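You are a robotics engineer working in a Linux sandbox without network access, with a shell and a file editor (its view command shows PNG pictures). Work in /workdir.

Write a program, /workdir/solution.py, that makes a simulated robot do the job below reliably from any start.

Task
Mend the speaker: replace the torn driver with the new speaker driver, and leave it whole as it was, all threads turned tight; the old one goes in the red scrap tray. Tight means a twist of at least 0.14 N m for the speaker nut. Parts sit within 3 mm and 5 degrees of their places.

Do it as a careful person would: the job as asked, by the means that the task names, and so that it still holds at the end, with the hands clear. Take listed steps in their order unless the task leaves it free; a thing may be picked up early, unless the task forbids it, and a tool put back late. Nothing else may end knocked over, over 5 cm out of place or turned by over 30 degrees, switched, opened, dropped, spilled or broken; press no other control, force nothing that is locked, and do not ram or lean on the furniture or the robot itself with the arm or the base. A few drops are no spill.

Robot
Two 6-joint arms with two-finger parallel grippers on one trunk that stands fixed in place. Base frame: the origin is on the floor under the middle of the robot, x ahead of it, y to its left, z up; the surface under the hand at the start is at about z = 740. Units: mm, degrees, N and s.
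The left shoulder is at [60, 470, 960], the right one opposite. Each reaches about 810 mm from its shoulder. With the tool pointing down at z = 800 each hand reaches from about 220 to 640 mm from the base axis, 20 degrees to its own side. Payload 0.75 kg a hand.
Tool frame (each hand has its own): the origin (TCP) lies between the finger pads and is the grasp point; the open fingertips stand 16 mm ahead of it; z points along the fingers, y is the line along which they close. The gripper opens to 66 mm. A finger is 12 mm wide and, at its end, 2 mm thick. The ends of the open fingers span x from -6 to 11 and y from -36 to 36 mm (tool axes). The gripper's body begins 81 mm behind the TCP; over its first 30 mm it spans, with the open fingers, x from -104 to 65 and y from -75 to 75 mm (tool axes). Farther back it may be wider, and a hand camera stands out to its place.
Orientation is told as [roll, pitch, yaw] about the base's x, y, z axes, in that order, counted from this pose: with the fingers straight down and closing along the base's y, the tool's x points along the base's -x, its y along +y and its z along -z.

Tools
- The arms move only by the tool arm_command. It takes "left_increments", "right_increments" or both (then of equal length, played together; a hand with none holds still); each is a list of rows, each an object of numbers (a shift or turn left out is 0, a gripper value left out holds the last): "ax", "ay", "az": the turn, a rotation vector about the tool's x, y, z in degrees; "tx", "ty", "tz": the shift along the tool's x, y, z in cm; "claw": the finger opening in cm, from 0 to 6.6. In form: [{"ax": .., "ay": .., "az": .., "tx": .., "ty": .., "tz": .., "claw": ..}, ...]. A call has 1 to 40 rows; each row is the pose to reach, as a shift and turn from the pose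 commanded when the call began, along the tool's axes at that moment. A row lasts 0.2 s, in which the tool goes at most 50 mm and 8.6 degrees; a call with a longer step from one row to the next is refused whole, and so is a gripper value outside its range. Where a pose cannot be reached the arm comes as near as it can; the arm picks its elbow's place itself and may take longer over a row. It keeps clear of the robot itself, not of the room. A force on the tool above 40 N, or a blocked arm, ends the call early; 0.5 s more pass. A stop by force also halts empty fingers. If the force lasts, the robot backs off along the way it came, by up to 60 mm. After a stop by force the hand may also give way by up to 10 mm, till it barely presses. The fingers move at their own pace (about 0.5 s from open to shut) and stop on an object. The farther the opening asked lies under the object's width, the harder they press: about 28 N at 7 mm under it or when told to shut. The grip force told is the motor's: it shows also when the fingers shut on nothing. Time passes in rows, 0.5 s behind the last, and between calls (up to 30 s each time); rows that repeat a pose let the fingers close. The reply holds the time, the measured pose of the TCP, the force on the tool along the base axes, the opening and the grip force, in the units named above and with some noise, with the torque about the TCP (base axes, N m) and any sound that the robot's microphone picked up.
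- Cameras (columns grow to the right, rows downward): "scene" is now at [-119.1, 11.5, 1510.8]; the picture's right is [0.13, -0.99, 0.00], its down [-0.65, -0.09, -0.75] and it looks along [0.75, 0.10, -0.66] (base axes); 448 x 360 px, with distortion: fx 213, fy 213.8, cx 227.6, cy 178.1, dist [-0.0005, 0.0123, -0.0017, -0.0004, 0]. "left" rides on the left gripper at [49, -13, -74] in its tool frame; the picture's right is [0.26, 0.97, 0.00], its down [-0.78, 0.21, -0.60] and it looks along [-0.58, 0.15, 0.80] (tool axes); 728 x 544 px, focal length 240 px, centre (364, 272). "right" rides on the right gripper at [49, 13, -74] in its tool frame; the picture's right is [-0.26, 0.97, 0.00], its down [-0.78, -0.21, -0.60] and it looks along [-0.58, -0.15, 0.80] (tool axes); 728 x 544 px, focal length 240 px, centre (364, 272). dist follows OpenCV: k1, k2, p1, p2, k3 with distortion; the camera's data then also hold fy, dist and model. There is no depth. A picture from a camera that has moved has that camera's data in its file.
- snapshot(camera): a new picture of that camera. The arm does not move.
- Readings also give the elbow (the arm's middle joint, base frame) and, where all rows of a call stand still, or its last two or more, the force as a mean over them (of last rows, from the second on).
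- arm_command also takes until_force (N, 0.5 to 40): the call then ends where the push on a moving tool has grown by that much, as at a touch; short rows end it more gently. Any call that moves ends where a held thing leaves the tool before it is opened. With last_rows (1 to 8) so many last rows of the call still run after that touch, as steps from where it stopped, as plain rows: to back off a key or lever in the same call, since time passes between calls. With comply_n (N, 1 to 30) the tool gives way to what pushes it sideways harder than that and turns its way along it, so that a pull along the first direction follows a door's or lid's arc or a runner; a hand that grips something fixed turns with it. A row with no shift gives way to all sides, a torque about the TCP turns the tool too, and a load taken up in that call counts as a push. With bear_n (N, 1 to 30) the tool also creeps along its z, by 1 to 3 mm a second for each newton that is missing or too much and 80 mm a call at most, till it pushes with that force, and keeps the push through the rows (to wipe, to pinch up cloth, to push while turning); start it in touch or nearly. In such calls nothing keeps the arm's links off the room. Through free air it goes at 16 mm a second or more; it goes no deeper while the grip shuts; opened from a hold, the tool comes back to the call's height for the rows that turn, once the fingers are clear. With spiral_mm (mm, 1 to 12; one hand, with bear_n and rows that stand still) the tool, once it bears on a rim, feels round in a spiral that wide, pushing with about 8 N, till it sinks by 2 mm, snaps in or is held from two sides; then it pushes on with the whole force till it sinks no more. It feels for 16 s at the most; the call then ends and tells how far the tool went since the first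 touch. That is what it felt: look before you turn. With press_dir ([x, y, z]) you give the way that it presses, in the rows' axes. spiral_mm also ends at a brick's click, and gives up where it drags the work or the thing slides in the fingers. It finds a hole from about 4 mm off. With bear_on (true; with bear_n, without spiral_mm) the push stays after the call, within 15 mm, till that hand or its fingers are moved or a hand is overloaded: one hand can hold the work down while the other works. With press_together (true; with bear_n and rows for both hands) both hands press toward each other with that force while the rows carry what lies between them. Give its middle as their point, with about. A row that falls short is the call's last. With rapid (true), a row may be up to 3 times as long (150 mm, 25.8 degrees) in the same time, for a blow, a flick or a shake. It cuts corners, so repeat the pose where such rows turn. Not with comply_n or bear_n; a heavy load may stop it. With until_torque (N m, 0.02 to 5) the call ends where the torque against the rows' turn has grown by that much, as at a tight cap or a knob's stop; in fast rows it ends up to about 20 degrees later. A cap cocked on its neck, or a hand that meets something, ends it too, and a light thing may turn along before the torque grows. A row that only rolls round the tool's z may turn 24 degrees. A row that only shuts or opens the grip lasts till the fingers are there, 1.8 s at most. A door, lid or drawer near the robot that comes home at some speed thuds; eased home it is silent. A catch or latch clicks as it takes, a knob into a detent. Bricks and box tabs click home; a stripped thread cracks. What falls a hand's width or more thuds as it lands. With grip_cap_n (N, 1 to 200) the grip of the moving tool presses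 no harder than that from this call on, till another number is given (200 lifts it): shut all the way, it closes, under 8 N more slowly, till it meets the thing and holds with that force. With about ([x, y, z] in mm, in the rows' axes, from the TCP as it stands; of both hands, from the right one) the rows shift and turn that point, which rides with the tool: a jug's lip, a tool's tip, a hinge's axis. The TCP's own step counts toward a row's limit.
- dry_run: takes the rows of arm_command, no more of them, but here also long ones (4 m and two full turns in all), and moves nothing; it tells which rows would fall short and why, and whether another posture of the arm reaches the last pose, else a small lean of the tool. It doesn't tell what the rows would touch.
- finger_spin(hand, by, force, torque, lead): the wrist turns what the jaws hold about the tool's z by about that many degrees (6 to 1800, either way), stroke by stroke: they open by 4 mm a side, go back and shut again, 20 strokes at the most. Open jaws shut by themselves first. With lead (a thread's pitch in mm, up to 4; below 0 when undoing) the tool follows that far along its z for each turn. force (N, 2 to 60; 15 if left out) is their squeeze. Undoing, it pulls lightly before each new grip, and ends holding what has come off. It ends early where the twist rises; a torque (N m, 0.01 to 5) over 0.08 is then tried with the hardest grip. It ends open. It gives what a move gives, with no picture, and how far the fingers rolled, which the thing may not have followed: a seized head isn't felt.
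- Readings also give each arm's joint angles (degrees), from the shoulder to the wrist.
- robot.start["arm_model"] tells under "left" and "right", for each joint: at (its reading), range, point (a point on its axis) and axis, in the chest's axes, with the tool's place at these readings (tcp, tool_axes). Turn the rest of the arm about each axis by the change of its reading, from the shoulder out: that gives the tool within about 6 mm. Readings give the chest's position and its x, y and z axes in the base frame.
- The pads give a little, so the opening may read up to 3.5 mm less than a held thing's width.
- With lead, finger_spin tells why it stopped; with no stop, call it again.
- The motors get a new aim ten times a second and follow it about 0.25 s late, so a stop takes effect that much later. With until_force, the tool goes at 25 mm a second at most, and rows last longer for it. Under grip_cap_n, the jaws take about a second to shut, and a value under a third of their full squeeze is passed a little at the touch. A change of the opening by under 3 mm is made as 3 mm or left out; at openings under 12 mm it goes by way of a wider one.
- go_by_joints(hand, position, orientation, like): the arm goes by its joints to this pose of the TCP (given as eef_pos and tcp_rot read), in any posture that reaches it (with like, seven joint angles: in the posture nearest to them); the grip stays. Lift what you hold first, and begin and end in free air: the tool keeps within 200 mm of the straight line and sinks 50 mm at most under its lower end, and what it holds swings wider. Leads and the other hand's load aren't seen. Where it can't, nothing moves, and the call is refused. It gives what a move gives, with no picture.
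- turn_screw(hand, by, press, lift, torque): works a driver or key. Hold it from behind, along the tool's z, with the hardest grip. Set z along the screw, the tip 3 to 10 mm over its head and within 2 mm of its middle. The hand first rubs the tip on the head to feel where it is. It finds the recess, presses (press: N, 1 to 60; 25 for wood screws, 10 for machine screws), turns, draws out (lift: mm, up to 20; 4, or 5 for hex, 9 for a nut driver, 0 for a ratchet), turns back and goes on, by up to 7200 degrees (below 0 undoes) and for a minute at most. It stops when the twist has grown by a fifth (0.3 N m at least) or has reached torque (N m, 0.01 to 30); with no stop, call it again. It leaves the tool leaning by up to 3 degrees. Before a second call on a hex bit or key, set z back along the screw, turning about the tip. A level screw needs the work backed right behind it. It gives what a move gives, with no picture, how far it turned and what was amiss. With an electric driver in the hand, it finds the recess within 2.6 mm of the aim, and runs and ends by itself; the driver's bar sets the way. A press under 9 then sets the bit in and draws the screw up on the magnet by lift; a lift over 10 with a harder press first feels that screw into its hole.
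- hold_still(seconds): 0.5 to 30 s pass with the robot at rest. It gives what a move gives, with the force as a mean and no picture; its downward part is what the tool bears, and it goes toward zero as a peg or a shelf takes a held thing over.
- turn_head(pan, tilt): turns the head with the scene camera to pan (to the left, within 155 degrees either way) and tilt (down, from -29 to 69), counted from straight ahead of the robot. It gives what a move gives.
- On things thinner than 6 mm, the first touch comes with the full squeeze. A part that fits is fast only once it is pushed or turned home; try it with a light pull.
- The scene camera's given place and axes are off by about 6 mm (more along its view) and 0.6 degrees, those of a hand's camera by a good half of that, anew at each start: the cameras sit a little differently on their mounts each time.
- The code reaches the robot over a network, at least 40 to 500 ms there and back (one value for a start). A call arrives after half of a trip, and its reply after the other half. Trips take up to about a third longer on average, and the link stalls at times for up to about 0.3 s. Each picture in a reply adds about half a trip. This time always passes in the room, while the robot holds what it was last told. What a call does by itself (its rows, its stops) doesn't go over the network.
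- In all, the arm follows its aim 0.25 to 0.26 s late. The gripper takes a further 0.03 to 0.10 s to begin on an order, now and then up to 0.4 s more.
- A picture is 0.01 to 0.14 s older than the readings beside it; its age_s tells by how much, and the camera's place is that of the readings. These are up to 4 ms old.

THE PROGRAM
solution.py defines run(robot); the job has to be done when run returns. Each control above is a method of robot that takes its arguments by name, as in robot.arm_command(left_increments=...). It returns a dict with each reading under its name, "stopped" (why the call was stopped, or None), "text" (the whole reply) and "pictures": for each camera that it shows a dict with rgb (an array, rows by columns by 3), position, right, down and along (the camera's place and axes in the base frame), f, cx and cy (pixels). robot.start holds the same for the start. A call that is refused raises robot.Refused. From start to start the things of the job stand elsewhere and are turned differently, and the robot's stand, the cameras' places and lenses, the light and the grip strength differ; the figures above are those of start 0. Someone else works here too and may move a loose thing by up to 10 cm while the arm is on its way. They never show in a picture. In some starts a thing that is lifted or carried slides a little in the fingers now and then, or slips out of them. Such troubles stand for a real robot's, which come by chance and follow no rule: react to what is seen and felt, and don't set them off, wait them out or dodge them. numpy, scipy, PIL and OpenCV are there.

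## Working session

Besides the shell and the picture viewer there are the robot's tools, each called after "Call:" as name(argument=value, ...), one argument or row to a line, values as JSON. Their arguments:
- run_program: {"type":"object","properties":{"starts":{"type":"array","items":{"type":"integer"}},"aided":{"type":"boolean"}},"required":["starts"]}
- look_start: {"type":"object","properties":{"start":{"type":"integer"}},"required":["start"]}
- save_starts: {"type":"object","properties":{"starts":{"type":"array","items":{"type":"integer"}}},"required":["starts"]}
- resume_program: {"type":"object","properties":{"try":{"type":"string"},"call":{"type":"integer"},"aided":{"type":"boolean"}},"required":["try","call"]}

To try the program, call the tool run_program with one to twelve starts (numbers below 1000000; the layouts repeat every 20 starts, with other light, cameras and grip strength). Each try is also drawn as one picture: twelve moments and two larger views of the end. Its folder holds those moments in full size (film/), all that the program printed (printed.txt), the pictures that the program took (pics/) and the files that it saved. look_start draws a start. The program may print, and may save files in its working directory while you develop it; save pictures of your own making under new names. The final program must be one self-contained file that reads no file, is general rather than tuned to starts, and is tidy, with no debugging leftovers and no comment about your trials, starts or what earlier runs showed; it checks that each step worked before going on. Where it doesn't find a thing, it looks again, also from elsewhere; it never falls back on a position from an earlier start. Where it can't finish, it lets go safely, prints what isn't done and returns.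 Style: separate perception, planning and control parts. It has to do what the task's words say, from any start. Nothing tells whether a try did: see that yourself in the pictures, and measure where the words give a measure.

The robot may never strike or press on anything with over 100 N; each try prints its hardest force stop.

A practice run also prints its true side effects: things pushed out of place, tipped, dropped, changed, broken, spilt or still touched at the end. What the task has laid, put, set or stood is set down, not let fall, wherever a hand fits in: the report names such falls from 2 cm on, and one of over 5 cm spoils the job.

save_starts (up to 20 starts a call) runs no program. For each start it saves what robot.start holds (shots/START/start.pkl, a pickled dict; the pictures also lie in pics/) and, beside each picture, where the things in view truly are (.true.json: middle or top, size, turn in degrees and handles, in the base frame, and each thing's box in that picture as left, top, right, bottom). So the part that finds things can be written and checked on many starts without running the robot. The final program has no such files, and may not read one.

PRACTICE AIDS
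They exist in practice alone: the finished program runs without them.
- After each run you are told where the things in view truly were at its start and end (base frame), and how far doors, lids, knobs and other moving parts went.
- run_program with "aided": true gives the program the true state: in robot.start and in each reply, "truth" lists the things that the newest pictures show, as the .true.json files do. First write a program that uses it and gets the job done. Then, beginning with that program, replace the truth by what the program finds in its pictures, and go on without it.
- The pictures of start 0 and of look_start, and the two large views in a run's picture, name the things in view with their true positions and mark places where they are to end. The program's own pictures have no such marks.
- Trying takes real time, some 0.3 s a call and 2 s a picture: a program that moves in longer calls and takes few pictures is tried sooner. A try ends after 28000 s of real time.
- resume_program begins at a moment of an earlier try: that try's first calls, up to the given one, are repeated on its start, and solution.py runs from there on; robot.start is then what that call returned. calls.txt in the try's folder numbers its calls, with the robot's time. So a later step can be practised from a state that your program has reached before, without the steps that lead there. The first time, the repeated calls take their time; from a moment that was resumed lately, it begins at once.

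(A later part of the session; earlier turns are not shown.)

```bash
cd /workdir && ls runs/034_start69/pics | grep png | sed -n 12,24p | tr '\n' ' '; grep -n "^SEE" runs/034_start69/log.txt | sed -n 72,78p | cut -c1-120; ls runs/034_start69/pics | grep png | sed -n 66,80p | tr '\n' ' '; grep -n -A14 "left the tool" runs/032_start48/log.txt | grep "SEE\|#" | cut -c1-120;  ls runs/032_start48/pics | grep png | tr '\n' ' '
```

```text
042_right.png 047_left.png 049_left.png 055_right.png 057_right.png 065_left.png 084_left.png 087_left.png 090_left.png 092_left.png 095_left.png 151_left.png 153_left.png 527:SEE 72 l speaker n=58 share=0.95 step [ 0.  -0.5  1.  -0.1 -0.2  0. ] surprise 2
616:SEE 73 l speaker n=174 share=0.96 step [ 2.9 -0.7 -0.2 -0.   0.1  1.8] surprise 0
619:SEE 74 l speaker n=165 share=0.97 step [-0.2 -0.4  0.1 -0.1  0.1 -0. ] surprise 0
676:SEE 75 l grille n=92 share=0.67 step [ 1.1 -1.1  0.7 -0.7 -0.2  0.1] surprise 2
679:SEE 76 l grille n=66 share=0.70 step [-0.7 -0.2  0.6 -0.2 -0.  -0. ] surprise 2
688:SEE 77 l grille n=64 share=0.61 held [ 0.  -0.1 -0.1  0.1  0.1  0. ]
691:SEE 78 l grille n=64 share=0.86 held [-0.   0.1 -0.  -0.1  0.1 -0. ]
461_left.png 494_left.png 496_left.png 501_left.png 504_left.png 507_left.png 519_left.png 522_left.png 533_left.png 537_left.png 550_left.png 553_left.png 565_left.png 568_left.png 580_left.png 414:  l #281 t=872.9 n=7 p=[380.7  98.1 870.7] q6=142 lag=[0. 0. 0. 0. 0. 0.] F=[ 0.4 -1.2 -0.1] T=[ 0.06 -0.03  0.04] w
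416-  l #282 t=874.4 n=2 p=[380.6  98.3 870.7] q6=143 lag=[-0.  -0.   0.   0.1 -0.1 -0. ] F=[ 1.3 -0.7  0.9] T=[0.09 0.0
417-  l #283 t=876.0 n=3 p=[380.2  99.4 897.6] q6=143 lag=[-0.  -1.  -0.4  0.2  0.2 -0.1] F=[-0.3 -0.3 -3.1] T=[-0.05 -0
418-  l #284 t=877.4 n=3 p=[348.9  65.6 916.8] q6=148 lag=[ 0.3  0.4 -0.3  0.4  0.1  0.3] F=[-4.6  5.9 -0.9] T=[-0.09 -0
419-SEE 55 l speaker n=142 share=0.91 step [ 0.1  0.5 -1.1  0.2 -0.3 -0.2] surprise 2
421-SEE 56 l clamp plate n=139 share=0.50 part [-1.8 -0.  -6.7  1.9  2.1 -0.2]
422-  l #286 t=883.5 n=3 p=[345.3 115.7 951.9] q6=144 lag=[-0.2 -0.5  0.2  0.3 -0.2 -0. ] F=[ 4.  -5.   0.1] T=[ 0.05 -0
423-SEE 57 l speaker n=143 share=0.97 step [ 0.4  0.5 -0.8  0.2 -0.4 -0. ] surprise 2
425-SEE 58 l clamp plate n=137 share=0.50 part [-1.   0.  -5.4  2.1  5.3 -0. ]
426-  l #288 t=894.1 n=27 p=[380.8  94.7 910.8] q6=-1 lag=[-0.3  0.5 -0.5  0.3 -0.  -0.3] F=[-5.3  4.2 -0.4] T=[0.07 0.0
427-SEE 59 l clamp plate n=126 share=1.00 step [17.4  2.7 -0.2  0.4  0.1 -0.7] surprise 1
000_left.png 000_right.png 000_scene.png 004_scene.png 007_left.png 009_left.png 012_left.png 014_left.png 026_left.png 031_left.png 039_left.png 041_left.png 048_left.png 052_left.png 060_left.png 063_left.png 065_left.png 071_right.png 073_right.png 098_left.png 105_left.png 107_left.png 165_left.png 168_left.png 170_left.png 177_left.png 179_left.png 231_left.png 233_left.png 235_left.png 241_left.png 243_left.png 249_left.png 252_left.png 259_left.png 262_right.png 264_right.png 266_right.png 273_right.png 276_right.png 278_right.png 284_right.png 288_left.png 290_left.png 296_left.png 301_left.png 304_left.png 312_left.png 314_left.png 316_left.png 322_left.png 325_left.png 328_left.png 333_left.png 336_left.png 338_left.png 
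```

```bash
cd /workdir && ls -l --time-style=full-iso runs/034_start69/pics | head -3; ls runs/034_start69/pics | wc -l; cat runs/034_start69/pics/461_left.json | head -c 600; python3 - <<'EOF'
import cv2,numpy as np,glob
a=cv2.imread('runs/034_start69/see018.jpg');b=cv2.imread('runs/034_start69/see075.jpg');c=cv2.imread('runs/032_start48/see059.jpg')
import os
d=cv2.rotate(cv2.imread('runs/034_start69/pics/461_left.png'),cv2.ROTATE_180)
cv2.imwrite('pics/a.png',np.vstack([np.hstack([a,b]),np.hstack([c,d])]))
EOF
```

```text
total 56056
-rw-r--r-- 1 agent agent    194 1970-01-01 00:00:00.000000000 +0000 000_left.json
-rw-r--r-- 1 agent agent 502744 1970-01-01 00:00:00.000000000 +0000 000_left.png
236
{"position": [346.1, -33.8, 930.8], "right": [-0.9933, -0.1155, 0.013], "down": [-0.0885, 0.8245, 0.5589], "along": [-0.0752, 0.5539, -0.8291], "f": 240.3, "cx": 364.0, "cy": 272.0, "age_s": 0.03}
```

View /workdir/pics/a.png

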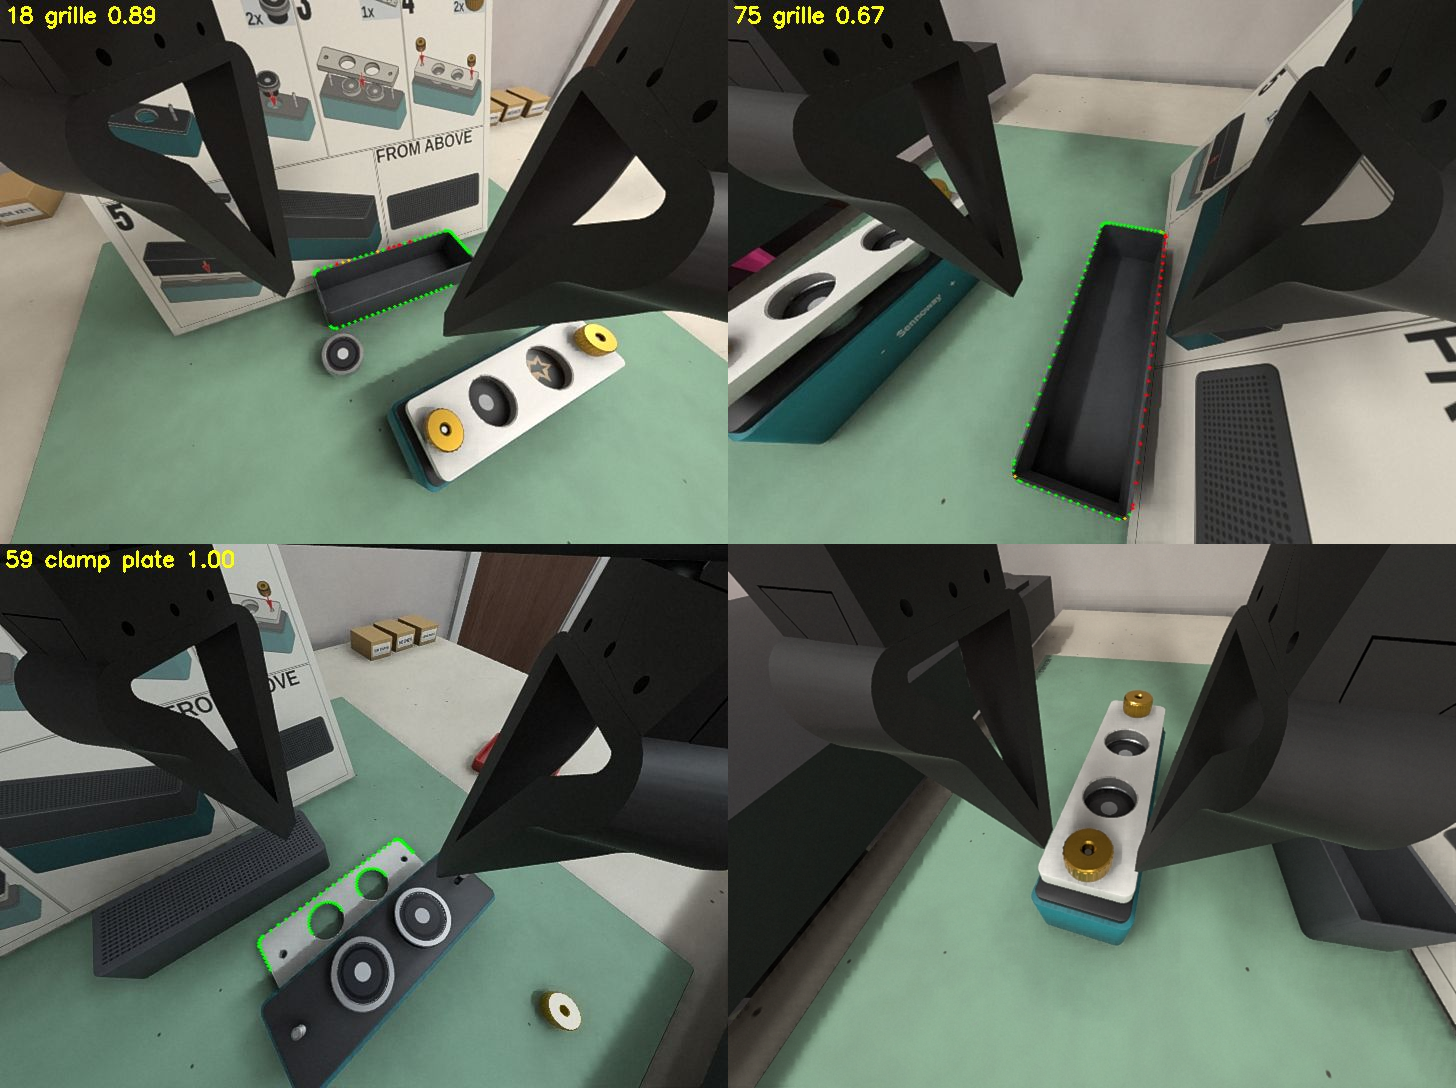

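```bash
cd /workdir && rm -rf src_bak6 && cp -r src src_bak6 && cat dev/env.py; cat dev/plancheck.py | head -60; grep -n "\.hang\|\.round\b" src/*.py | grep -v "DBG\|05_debug" | cut -c1-170
```

```text
import glob,os,pickle,json,sys,time
os.chdir('/tmp')
for _f in sorted(glob.glob('/workdir/src/[1-9]*.py')): exec(compile(open(_f).read(),_f,'exec'))
os.chdir('/workdir')
def note(*a): print(*a)
np.set_printoptions(precision=2,suppress=True,linewidth=220)
def start(i): return pickle.load(open(f'/workdir/shots/{i}/start.pkl','rb'))
def truths(i):
    d={}
    for c in ['scene','left','right']:
        for t in json.load(open(f'/workdir/shots/{i}/pics/000_{c}.true.json'))['things']: d[t['name']]=t
    return d
def dots(im,uv,col,r=1):
    for q in np.asarray(uv).reshape(-1,2):
        if np.abs(q).max()<3000: cv2.circle(im,(int(q[0]*8),int(q[1]*8)),int(8*r),col,-1,cv2.LINE_AA,3)
def grid(ims,cols,out,sc=1.0):
    ims=[cv2.resize(i,None,fx=sc,fy=sc,interpolation=cv2.INTER_AREA if sc<1 else cv2.INTER_CUBIC) if sc!=1 else i for i in ims]
    while len(ims)%cols: ims.append(ims[0]*0)
    cv2.imwrite(out,np.vstack([np.hstack(ims[i:i+cols]) for i in range(0,len(ims),cols)]))
def mkview(d,offset=None,chain=None):
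    tool=chain.pose(d['q']+(d['offset'] if offset is None else offset));m=Pose(*d['mount'])
    b=board_colour(d['pic']['rgb'])
    v=View(d['pic'],tool@m,b,[(s,m.inverse()) for s in finger_solids(d['w'])]);v.tool=tool;return v
def draw(v,outline,m,im=None,screens=(),sc=1):
    if im is None:
        im=np.clip(v.rgb[:,:,::-1],0,255).astype(np.uint8).copy()
        if sc!=1: im=cv2.resize(im,None,fx=sc,fy=sc,interpolation=cv2.INTER_CUBIC)
    P,n,s,f=edge_shifts(v,outline,m.pose,2.5,screens)
    if len(P):
        uv=(v.project(P)+.5)*sc-.5;ok=f&(np.abs(s)<1);dots(im,uv[ok],(0,255,0),1);dots(im,uv[f&~ok],(0,200,255),1);dots(im,uv[~f],(0,0,255),1)
    return im
exec(open('/workdir/dev/env.py').read())
import builtins
class R: pass
def calls(): return 0
Link=lambda r:r
def P(p): return None if p is None else (tuple(int(v) for v in p.p[:2]),round(p.yaw))
for i in (map(int,sys.argv[1:]) if sys.argv[1:] else range(20)):
    r=R();r.start=start(i);T=truths(i);L,Rr=Hand(r,'left'),Hand(r,'right');kit=Kit()
    b=T['work board'];s=T['speaker body'];d=T['speaker driver'];t=T['scrap tray']
    kit.speaker.pose=Pose.level([*s['centre'][:2],BOARD],90+wrap(s['yaw']-90,180));kit.spare.pose=Pose.level([*d['centre'][:2],BOARD]);kit.tray.pose=Pose.level([*t['centre'][:2],TABLE],t['yaw'])
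    bench=Bench.__new__(Bench);bench.kit=kit
    x, y = np.meshgrid(np.arange(200, 680, CELL), np.arange(-330, 600, CELL), indexing="ij");bench.cells=np.dstack([x, y, np.full(x.shape, BOARD)])
    loc=Pose.level(b['centre'],b['yaw']+90).local(bench.cells);bench.free=np.uint8((loc[...,0]>-265)&(loc[...,0]<77-30)&(np.abs(loc[...,1])<305))
    work=bench.work_place();out=[f"{i} w{P(work)[0]}"];t0=time.time()
    def lean(c): return round(np.degrees(np.arccos(abs(c.grip.R[2,2]))))
    def C(h,th,tg,into=False):
        c=plan_carry(kit,h,th,tg,into);return f"{h.side[0]}{lean(c)}" if c else 'FAIL'
    blocked=work_footprints(kit,work);H=[L,Rr]
    def hand_on(th,near,fp=()):
        try: h,pl=plan_handing(bench,H,th,L,near,fp)
        except TypeError: out.append('FAIL '+th.name);return
        out.append(f"{th.name[:3]} {P(th.pose)[0] if th.pose else ''}>{P(pl)[0]}{'' if pl.yaw else 'X'} {'' if h.held else C(h,th,pl)}");th.pose=pl
    if touches(kit.spare,blocked) or not can_take(kit,L,kit.spare,kit.spare.pose): hand_on(kit.spare,kit.spare.pose.p[:2],blocked)
    out.append('spk '+(C(L,kit.speaker,work) if plan_carry(kit,L,kit.speaker,work) else C(Rr,kit.speaker,work)));kit.speaker.pose=work
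    def aside(part,off,lean=0):
        kit.set_seated(part,False);L.held=part;L.hold=grip_pose(part,0,lean).inverse();hand_on(part,work.apply([*off,0])[:2]);L.held=None
    aside(kit.grille,(0,-110),-22)
    if not can_take(kit,L,kit.spare,kit.spare.pose): hand_on(kit.spare,kit.spare.pose.p[:2])
    aside(kit.nuts[0],(-70,88));aside(kit.nuts[1],(70,88));aside(kit.plate,(200,-60))
    for x in(-27.,27.): kit.set_well(x);out.append(C(Rr,kit.torn,kit.tray.pose.raised(4)))
    kit.set_seated(kit.torn,False)
    for part in(kit.spare,kit.plate,*kit.nuts,kit.grille):
        if C(L,part,work@part.seat,True)=='FAIL': hand_on(part,RELAY_PLACE)
        out.append(C(L,part,work@part.seat,True));kit.set_seated(part,True)
    print('|'.join(out).replace(', ',','),round(time.time()-t0,1))
src/23_kit.py:10:        self.width, self.round = size[1], size[0] == size[1]
src/23_kit.py:11:        self.solid = (Solid.drum(self.half[0], 0, self.height, 1.0) if self.round
src/23_kit.py:67:        if part.round:
src/24_fit.py:199:    yaws = [0.0] if thing.round else np.arange(-90.0, 90.0, 10.0)
src/26_survey.py:77:        self.doubt[slot, slot] += np.square([error, error, 0.0 if thing.round else min(0.7 * error, 20.0)])
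src/28_sight.py:36:        matches = [find(view, thing.outline, pose, [7, 7, 1, 0.3, 0.3, 0 if thing.round else 6], screens)
src/28_sight.py:67:            wider = spread + np.diag(np.square([8, 8, 0, 0, 0, 0 if thing.round else 6]))
src/28_sight.py:118:        matches = [find(view, outline, pose, np.multiply(spread, [1] * 5 + [not part.round]), screens)
src/30_plan.py:51:            costs += (120 if thing.round else 25) * (1 - cv2.erode(self.free, roomy, borderValue=0))
src/30_plan.py:68:    ends = (-45, 0, 45) if thing.round else (0,)
src/30_plan.py:141:    spins = range(0, 360, 45 if thing.round else 180)
src/30_plan.py:177:    spins = range(0, 360, 30) if thing.round else (0, 180)
src/30_plan.py:178:    leans = (0,) if into_speaker else (0, 15, 25, 33, 42, 50) if thing.round else (0, 10, -10, 20, -20)
src/30_plan.py:183:        effort, first, last = min(((take[a] + give[b], a, b) for a in take for b in give if thing.round or a == b))
src/30_plan.py:191:    spins = range(0, 360, 45) if thing.round else (0,)
src/30_plan.py:234:    side = unit(np.cross(up, seen.R[:, 0]) if thing.round else seen.R[:, 1] * [0, 1, 0])
src/40_control.py:166:                raise Trouble(f"the {self.side} hand cannot reach {goal.p.round()}")
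src/44_mechanic.py:31:        height = max(floor, skyline(self.kit, start.p, goal.p)) + hand.hang + 14
src/44_mechanic.py:98:        back = 0 if anchor.round else 30 * unit(planned.R[:, 0] * [1, 1, 0])
src/44_mechanic.py:201:            if hand.pose.p[2] - hand.hang < BOARD + clear:
src/48_repair.py:305:        asides = (0, 0) if part.round else side * (flank + np.array((23, 5) if side > 0 else (48, 20)))
src/48_repair.py:312:            if second or part.round:
src/48_repair.py:315:            if self.sight.inspect(hand, view) and hand.overlap < 3.5 and not part.round:
src/48_repair.py:353:            if not part.round:
```

```bash
cd /workdir && wc -l src/* && cat src/10_geometry* src/20_camera* src/22_parts*
```

```text
    81 src/05_debug.py
   214 src/10_geometry.py
   114 src/20_camera.py
   111 src/22_parts.py
    92 src/23_kit.py
   207 src/24_fit.py
   104 src/26_survey.py
   133 src/28_sight.py
   235 src/30_plan.py
   275 src/40_control.py
   212 src/44_mechanic.py
   573 src/48_repair.py
  2351 total
"""Mend the speaker: open it, swap the torn driver for the new one and close it again.

Units are mm, degrees, N and s; places are in the robot's base frame.
"""
import re

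import cv2
import numpy as np
from scipy.optimize import least_squares
from scipy.spatial import ConvexHull
from scipy.spatial.transform import Rotation

# =============================================================================
# Geometry
# =============================================================================

UP = np.array([0.0, 0.0, 1.0])
TOOL_DOWN = np.diag([-1.0, 1.0, -1.0])


class Trouble(Exception):
    """A step did not work."""


class Slipped(Trouble):
    """A thing has left the fingers at this place."""

    def __init__(self, thing, place):
        super().__init__(f"the {thing.name} slipped out of the fingers")
        self.thing, self.place = thing, place


class Strayed(Trouble):
    """A thing does not show where it was thought to be."""

    def __init__(self, thing):
        super().__init__(f"the {thing.name} was not where it had been")
        self.thing = thing


class Hemmed(Trouble):
    """No hand can take a thing from where it is to where it belongs."""

    def __init__(self, thing):
        super().__init__(f"the {thing.name} is out of reach")
        self.thing = thing


def unit(v):
    v = np.asarray(v, float)
    return v / np.maximum(np.linalg.norm(v, axis=-1, keepdims=True), 1e-12)


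def turn(vector):
    """Rotation matrix of a rotation vector in degrees."""
    return cv2.Rodrigues(np.radians(np.asarray(vector, float)))[0]


def turn_vector(matrix):
    return Rotation.from_matrix(matrix).as_rotvec(degrees=True)


def wrap(angle, period=360.0):
    return (angle + period / 2) % period - period / 2


class Pose:
    """A rigid placement: position p and axes R (as columns)."""

    def __init__(self, p=(0, 0, 0), R=None):
        self.p = np.array(p, float)
        self.R = np.eye(3) if R is None else np.array(R, float)

    @staticmethod
    def level(p, yaw=0.0):
        return Pose(p, turn(UP * yaw))

    @property
    def yaw(self):
        return float(np.degrees(np.arctan2(self.R[1, 0], self.R[0, 0])))

    @property
    def tilt(self):
        return float(np.degrees(np.arccos(min(1.0, abs(self.R[2, 2])))))

    def __matmul__(self, other):
        return Pose(self.p + self.R @ other.p, self.R @ other.R)

    def inverse(self):
        return Pose(-self.R.T @ self.p, self.R.T)

    def apply(self, points):
        return np.asarray(points, float) @ self.R.T + self.p

    def local(self, points):
        return (np.asarray(points, float) - self.p) @ self.R

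    def shifted(self, by):
        return Pose(self.p + by, self.R)

    def raised(self, by):
        return self.shifted(UP * by)

    def spun(self, by):
        return Pose(self.p, turn(UP * by) @ self.R)

    def moved(self, step):
        """Shifted by step[:3] and turned about its own origin by step[3:], in the outer axes."""
        return Pose(self.p + step[:3], turn(step[3:]) @ self.R)

    def step_to(self, other):
        return np.r_[other.p - self.p, turn_vector(other.R @ self.R.T)]


def tool_pose(p, yaw=0.0, lean=0.0):
    """Fingers down, turned by yaw; lean swings them forward, away from the camera's side."""
    return Pose(p, turn(UP * yaw) @ turn([0, -lean, 0]) @ TOOL_DOWN)


class Solid:
    """A convex body, used to tell what it hides from a camera and what comes near it."""

    def __init__(self, corners, margin=0.0):
        self.planes = ConvexHull(np.asarray(corners, float)).equations - [0, 0, 0, margin]

    @staticmethod
    def box(half_x, half_y, bottom, top, margin=0.0):
        return Solid([(x, y, z) for x in (-half_x, half_x) for y in (-half_y, half_y)
                      for z in (bottom, top)], margin)

    @staticmethod
    def drum(radius, bottom, top, margin=0.0):
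        angles = np.radians(np.arange(0, 360, 30))
        return Solid([(radius * np.cos(a), radius * np.sin(a), z) for a in angles
                      for z in (bottom, top)], margin)

    def gaps(self, pose, points):
        """About how far these points lie outside the body."""
        return (pose.local(points) @ self.planes[:, :3].T + self.planes[:, 3]).max(axis=-1)

    def hides(self, pose, eye, points):
        eye, points = pose.local(eye), pose.local(points)
        start = self.planes[:, :3] @ eye + self.planes[:, 3]
        rate = (points - eye) @ self.planes[:, :3].T
        rate[np.abs(rate) < 1e-9] = 1e-9
        crossing = -start / rate
        enter = np.where(rate < 0, crossing, 0.0).max(axis=1)
        leave = np.where(rate > 0, crossing, 1.0).min(axis=1)
        return np.maximum(enter, 0.0) < np.minimum(leave, 1.0)


class Chain:
    """Kinematics of one arm, from the model that the robot tells."""

    JOINTS = [0, 1, 3, 4, 5, 6]

    def __init__(self, start, side):
        model = start["arm_model"][side]
        chest = Pose(start["chest position"], np.array(start["chest axes"], float).T)
        self.rest = np.array(model["at"], float)[self.JOINTS]
        self.limits = np.array(model["range"], float)[self.JOINTS]
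        self.points = chest.apply(np.array(model["point"])[self.JOINTS])
        self.axes = unit(np.array(model["axis"])[self.JOINTS] @ chest.R.T)
        u, _, v = np.linalg.svd(chest.R @ np.array(model["tool_axes"]).T)
        self.tool = Pose(chest.apply(model["tcp"]), u @ v)
        self.shoulder = self.points[1]

    def forward(self, q):
        """The tool's pose and how it changes (mm, degrees) per degree of each joint."""
        R, p = np.eye(3), np.zeros(3)
        points, axes = np.zeros((6, 3)), np.zeros((6, 3))
        for i in range(6):
            points[i], axes[i] = R @ self.points[i] + p, R @ self.axes[i]
            R = R @ turn(self.axes[i] * (q[i] - self.rest[i]))
            p = points[i] - R @ self.points[i]
        tool = Pose(p, R) @ self.tool
        return tool, np.vstack([np.radians(np.cross(axes, tool.p - points).T), axes.T])

    def pose(self, q):
        return self.forward(q)[0]

    def solve(self, pose, seed):
        """Joint angles near the seed for this pose, or None if there are none."""
        q = np.array(seed, float)
        for _ in range(40):
            tool, jacobian = self.forward(q)
            error = tool.step_to(pose)
            if np.abs(error).max() < 2e-3:
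                return q
            step = np.linalg.solve(jacobian.T @ jacobian + 1e-4 * np.eye(6), jacobian.T @ error)
            q += step * min(1.0, 20.0 / np.abs(step).max())
        return None

    def wrist(self, pose):
        """The way from the shoulder to the wrist with the tool in this pose."""
        return pose.p - pose.R[:, 2] * np.linalg.norm(self.tool.p - self.points[4]) - self.shoulder

    def posture(self, pose):
        """The elbow-up posture for this pose, or None if it is out of reach."""
        wrist = self.wrist(pose)
        heading = np.degrees(np.arctan2(wrist[1], wrist[0])) * np.sign(self.axes[0, 2])
        seed = np.array([heading, 20.0, 85.0, 0.0, 70.0, 0.0])
        twist = turn_vector(self.pose(seed).R.T @ pose.R)[2]
        seed[5] = twist * np.sign(self.axes[5] @ self.tool.R[:, 2])
        q = self.solve(pose, seed)
        if q is not None:
            q[[3, 5]] = wrap(q[[3, 5]])
        return q

    def slack(self, q):
        """Degrees that this posture keeps from the nearest joint limit."""
        if q is None:
            return -np.inf
        return float(min((q - self.limits[:, 0]).min(), (self.limits[:, 1] - q).min()))


# =============================================================================
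# Perception: cameras
# =============================================================================

MIRROR = np.array([1.0, -1.0, 1.0])

# Edges of the +y finger in the tool's frame, y counted from half the opening:
# the two ends, a point in the material beside the edge, and the number of samples.
FINGER_EDGES = [
    ((-3.24, 0.64, 9.11), (-21.98, 5.81, -43.19), (3.4, 1.7, -2.9), 16),
    ((6.03, 0.02, 15.89), (0.87, -0.05, 15.76), (3.4, 1.7, -2.9), 4),
    ((8.57, 2.65, 16.30), (18.02, 21.73, -29.45), (3.4, 1.7, -2.9), 16),
    ((14.51, 7.67, -55.75), (1.51, 7.38, -55.85), (1.3, 6.9, -61.9), 6),
    ((9.95, 6.36, -40.62), (7.48, 4.26, -25.70), (21.7, 19.6, -39.0), 8),
    ((15.13, 7.25, -48.15), (10.06, 6.58, -42.74), (21.7, 19.6, -39.0), 4),
    ((-18.02, 7.67, -65.13), (-18.11, 7.61, -59.15), (1.3, 6.9, -61.9), 4),
]
FINGER_PARTS = [
    [(-1, 0, 16), (8.5, 0, 16), (-1, 2.6, 16), (8.5, 2.6, 16), (-23, 6, -45), (15, 6, -45),
     (19, 23, -31), (-23, 27, -45)],
    [(19, 20, -29), (29, 30, -42), (29, 30, -56), (22, 8, -48), (22, 8, -70), (-23, 6, -43),
     (-23, 6, -80), (-23, 60, -80), (27, 60, -70), (27, 60, -45)],
]


def sample(image, pixels):
    pixels = np.asarray(pixels, np.float32)
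    return cv2.remap(image, pixels[..., 0], pixels[..., 1], cv2.INTER_LINEAR, borderMode=cv2.BORDER_REPLICATE)


def peaks(profiles, places):
    """Where each row of profiles is highest, between its samples, and how high."""
    best = np.clip(profiles.argmax(axis=1), 1, len(places) - 2)
    before, top, after = (profiles[np.arange(len(best)), best + k] for k in (-1, 0, 1))
    part = np.clip(0.5 * (before - after) / np.minimum(before - 2 * top + after, -1e-9), -1, 1)
    return places[best] + part * (places[1] - places[0]), top


class Lens:
    """A pinhole camera; its frame has x to the right, y down and z along the view."""

    def __init__(self, picture):
        self.f, self.centre = float(picture["f"]), np.array([picture["cx"], picture["cy"]], float)
        self.size = np.array(picture["rgb"].shape[1::-1])

    def project(self, camera, points):
        seen = camera.local(points)
        return seen[..., :2] / np.maximum(seen[..., 2:], 1.0) * self.f + self.centre

    def rays(self, camera, pixels):
        flat = (np.asarray(pixels, float) - self.centre) / self.f
        return np.concatenate([flat, np.ones_like(flat[..., :1])], axis=-1) @ camera.R.T

    def on_level(self, camera, pixels, height):
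        rays = self.rays(camera, pixels)
        return camera.p + rays * (height - camera.p[2]) / np.minimum(rays[..., 2:], -1e-3)

    def inside(self, pixels, margin=4):
        return ((pixels > margin) & (pixels < self.size - 1 - margin)).all(axis=-1)


def told_pose(picture):
    """The camera's pose as the robot tells it with a picture."""
    u, _, v = np.linalg.svd(np.c_[picture["right"], picture["down"], picture["along"]])
    return Pose(picture["position"], u @ v)


def nominal_mount(side):
    """A hand camera's place in the tool's frame, as designed."""
    sign = -1 if side == "left" else 1
    along = unit([-0.577, -0.153 * sign, 0.8025])
    down = unit(np.cross(along, [-0.256 * sign, 0.9666, 0]))
    return Pose([48.7, 12.9 * sign, -73.8], np.c_[np.cross(down, along), down, along])


def finger_samples(opening):
    """Points on both fingers' edges, the edges' directions and points in the material."""
    rows = [np.r_[np.add(a, share * np.subtract(b, a)), unit(np.subtract(b, a)), solid]
            for a, b, solid, count in FINGER_EDGES for share in np.linspace(0, 1, count)]
    rows = np.array(rows).reshape(-1, 3, 3) + np.array([[0, 1, 0], [0, 0, 0], [0, 1, 0]]) * opening / 2
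    return np.vstack([rows, rows * MIRROR]).transpose(1, 0, 2)


def finger_solids(opening):
    return [Solid((np.array(part) + [0, opening / 2, 0]) * flip, 1.0)
            for part in FINGER_PARTS for flip in (1, MIRROR)]


def fit_mount(side, picture, opening):
    """Finds a hand camera's true place from the fingers in its picture; also the share of edges found."""
    lens, nominal = Lens(picture), nominal_mount(side)
    image = cv2.GaussianBlur(picture["rgb"].max(axis=2).astype(np.float32), (0, 0), 0.7)
    points, directions, solid = finger_samples(opening)
    spread = np.array([5, 5, 5, 0.5, 0.5, 0.5])
    change = np.zeros(6)
    for reach in (40, 25, 14, 8, 4):
        mount = nominal.moved(change)
        pixels = lens.project(mount, points)
        normals = unit(lens.project(mount, points + 0.01 * directions) - pixels)[:, ::-1] * [-1, 1]
        normals *= np.sign(((pixels - lens.project(mount, solid)) * normals).sum(axis=1))[:, None]
        places = np.arange(-reach - 2, reach + 2.01, 0.5)
        profiles = sample(image, pixels[:, None] + places[:, None] * normals[:, None])
        shifts, steps = peaks((profiles[:, 4:] - profiles[:, :-4]) * (profiles[:, :-4] < 110), places[2:-2])
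        found = (steps > 14) & lens.inside(pixels)
        targets = pixels + shifts[:, None] * normals

        def misses(x):
            gaps = ((lens.project(nominal.moved(x), points) - targets) * normals).sum(axis=1)
            return np.r_[gaps[found], 0.5 * x / spread]

        change = least_squares(misses, change, loss="cauchy", f_scale=max(reach / 4, 0.5)).x
    return nominal.moved(change), float((np.abs(misses(change)[:-6]) < 1.0).sum() / len(points))


# =============================================================================
# Perception: what the parts look like
# =============================================================================

TABLE, BOARD = 740.0, 750.0
TRAY_FLOOR = 4.0
SEAM = 46.0              # heights over the speaker's foot: where the grille meets the body,
DECK = 51.0              # the deck with the wells,
PLATE_SEAT = 61.0        # the underside of the clamp plate,
NUT_SEAT = 70.0          # its top,
STUD_TOP = 79.0          # and the tips of the studs
GRILLE_HEIGHT, PLATE_HEIGHT, DRIVER_HEIGHT, NUT_HEIGHT = 42.0, 9.0, 26.0, 12.0
DRIVER_SEAT = PLATE_SEAT - DRIVER_HEIGHT
WELL_X, STUD_X = 27.0, 70.0
THREAD, PITCH = 5.0, 0.8  # how far a nut rises till it is free, and with each turn

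SOLID, DARK, TEAL, BRIGHT, BRASS, BROWN, RED = range(7)


class Outline:
    """Points on a part's edges, in its own frame (origin under its middle, x along it).

    Each edge parts a high from a low region of one colour layer; high and low lead from the
    edge into them, at most by depth. An edge counts only where its wall faces the camera.
    """

    FIELDS = ("points", "tangents", "high", "low", "wall", "depth", "layer")

    def __init__(self, *fields):
        for name, values in zip(self.FIELDS, fields):
            setattr(self, name, values)

    def __add__(self, other):
        return Outline(*(np.concatenate([getattr(self, n), getattr(other, n)]) for n in self.FIELDS))

    def __getitem__(self, chosen):
        return Outline(*(getattr(self, n)[chosen] for n in self.FIELDS))

    def __len__(self):
        return len(self.points)

    def at(self, x, z):
        moved = self[:]
        moved.points = self.points + [x, 0, z]
        return moved

    def faces(self, eye):
        """Which edges show from these eye positions, given in the part's frame."""
        towards = unit(np.asarray(eye)[..., None, :] - self.points)
        from_above = (towards[..., 2] > 0.12) | (self.high[:, 2] != 0)
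        return from_above & (((towards * self.wall).sum(axis=-1) > 0.06) | ~self.wall.any(axis=1))


def edge(kind, layer, z, radius, half_x=None, half_y=None, depth=8.0):
    """A level edge round a circle or a rounded rectangle.

    Kinds: "face" bounds a top, "hole" an opening in it, "far" a top where it stands out against
    the background, "foot" and "brim" the lower and upper end of a wall's colour.
    """
    straight = np.array([(half_x or radius) - radius, (half_y or radius) - radius])
    per_corner = int(np.clip(radius / 1.3, 3, 9))
    points, normals = [], []
    for quarter, corner in enumerate(([1, 1], [-1, 1], [-1, -1], [1, -1])):
        for angle in np.radians(90 * (quarter + (np.arange(per_corner) + 0.5) / per_corner)):
            normals.append([np.cos(angle), np.sin(angle)])
            points.append(straight * corner + radius * np.array(normals[-1]))
    for axis, spacing in ((0, 3.0), (1, 7.0)):
        length = straight[1 - axis]
        for sign in (1, -1):
            for along in np.linspace(-length, length, int(2 * length / spacing)):
                normals.append(np.roll([sign, 0], axis))
                points.append(np.roll([sign * (straight[axis] + radius), along], axis))
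    count = len(points)
    out, up = np.c_[normals, np.zeros(count)], np.tile(UP, (count, 1))
    high, low, wall = {"face": (-out, out, 0 * out), "hole": (out, -out, 0 * out), "far": (-out, out, -out),
                       "foot": (up, out, out), "brim": (-up, up, out)}[kind]
    return Outline(np.c_[points, np.full(count, z)], np.cross(UP, out), high, low, wall,
                   np.full(count, depth), np.full(count, layer))


def ends(outline):
    return outline[np.abs(outline.tangents[:, 1]) > 0.5]


def sides(outline):
    return outline[np.abs(outline.tangents[:, 1]) <= 0.5]


CASE = (6.0, 90.0, 27.8)
GRILLE = edge("far", DARK, GRILLE_HEIGHT - 1, *CASE, depth=20) + edge("foot", DARK, 0, *CASE, depth=20)
PLATE_TOP = (sides(edge("face", BRIGHT, PLATE_HEIGHT, 5.8, 83.0, 23.0))
             + ends(edge("far", BRIGHT, PLATE_HEIGHT, 5.8, 83.0, 23.0))
             + edge("hole", BRIGHT, PLATE_HEIGHT, 15.8, depth=5).at(WELL_X, 0)
             + edge("hole", BRIGHT, PLATE_HEIGHT, 15.8, depth=5).at(-WELL_X, 0))
PLATE = PLATE_TOP + edge("far", SOLID, PLATE_HEIGHT, 5.8, 83.0, 23.0) + edge("foot", SOLID, 0, 5.8, 83.0, 23.0)
NUT = edge("far", BRASS, NUT_HEIGHT - 0.5, 11.0, depth=6) + edge("foot", BRASS, 0.8, 11.0, depth=6)
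CONE = edge("hole", BRIGHT, DRIVER_HEIGHT - 0.8, 16.2, depth=2) + edge("face", BRIGHT, DRIVER_HEIGHT - 1.9, 5.1, depth=4)
DRIVER = CONE + edge("far", SOLID, DRIVER_HEIGHT - 0.6, 20.0, depth=10)
TORN_TOP = edge("hole", BROWN, DRIVER_HEIGHT - 0.8, 16.2, depth=2) + edge("far", BROWN, DRIVER_HEIGHT - 0.4, 20.0, depth=2)
TORN = TORN_TOP + edge("foot", BROWN, 16.3, 20.0, depth=2)
TRAY = edge("far", RED, 20.0, 8.0, 45.0, 50.0, depth=20) + edge("foot", RED, 0, 8.0, 45.0, 50.0, depth=15)

FOOT = edge("foot", TEAL, 0, *CASE, depth=20)
CLOSED = FOOT + edge("brim", TEAL, SEAM, *CASE, depth=20) + edge("far", DARK, SEAM + GRILLE_HEIGHT - 1, *CASE, depth=20)
NEAR_END = ends(edge("brim", TEAL, SEAM, 4.0, 87.3, 25.0, depth=6))
PLATED = FOOT + NEAR_END + PLATE_TOP.at(0, PLATE_SEAT)
BARE = (FOOT + NEAR_END + sides(edge("far", DARK, SEAM, 6.0, 89.5, 27.3, depth=20))
        + ends(edge("far", DARK, DECK - 0.7, 4.0, 87.3, 25.0, depth=20)))
WELL = edge("face", TEAL, DECK - 0.5, 14.2, depth=6)
```

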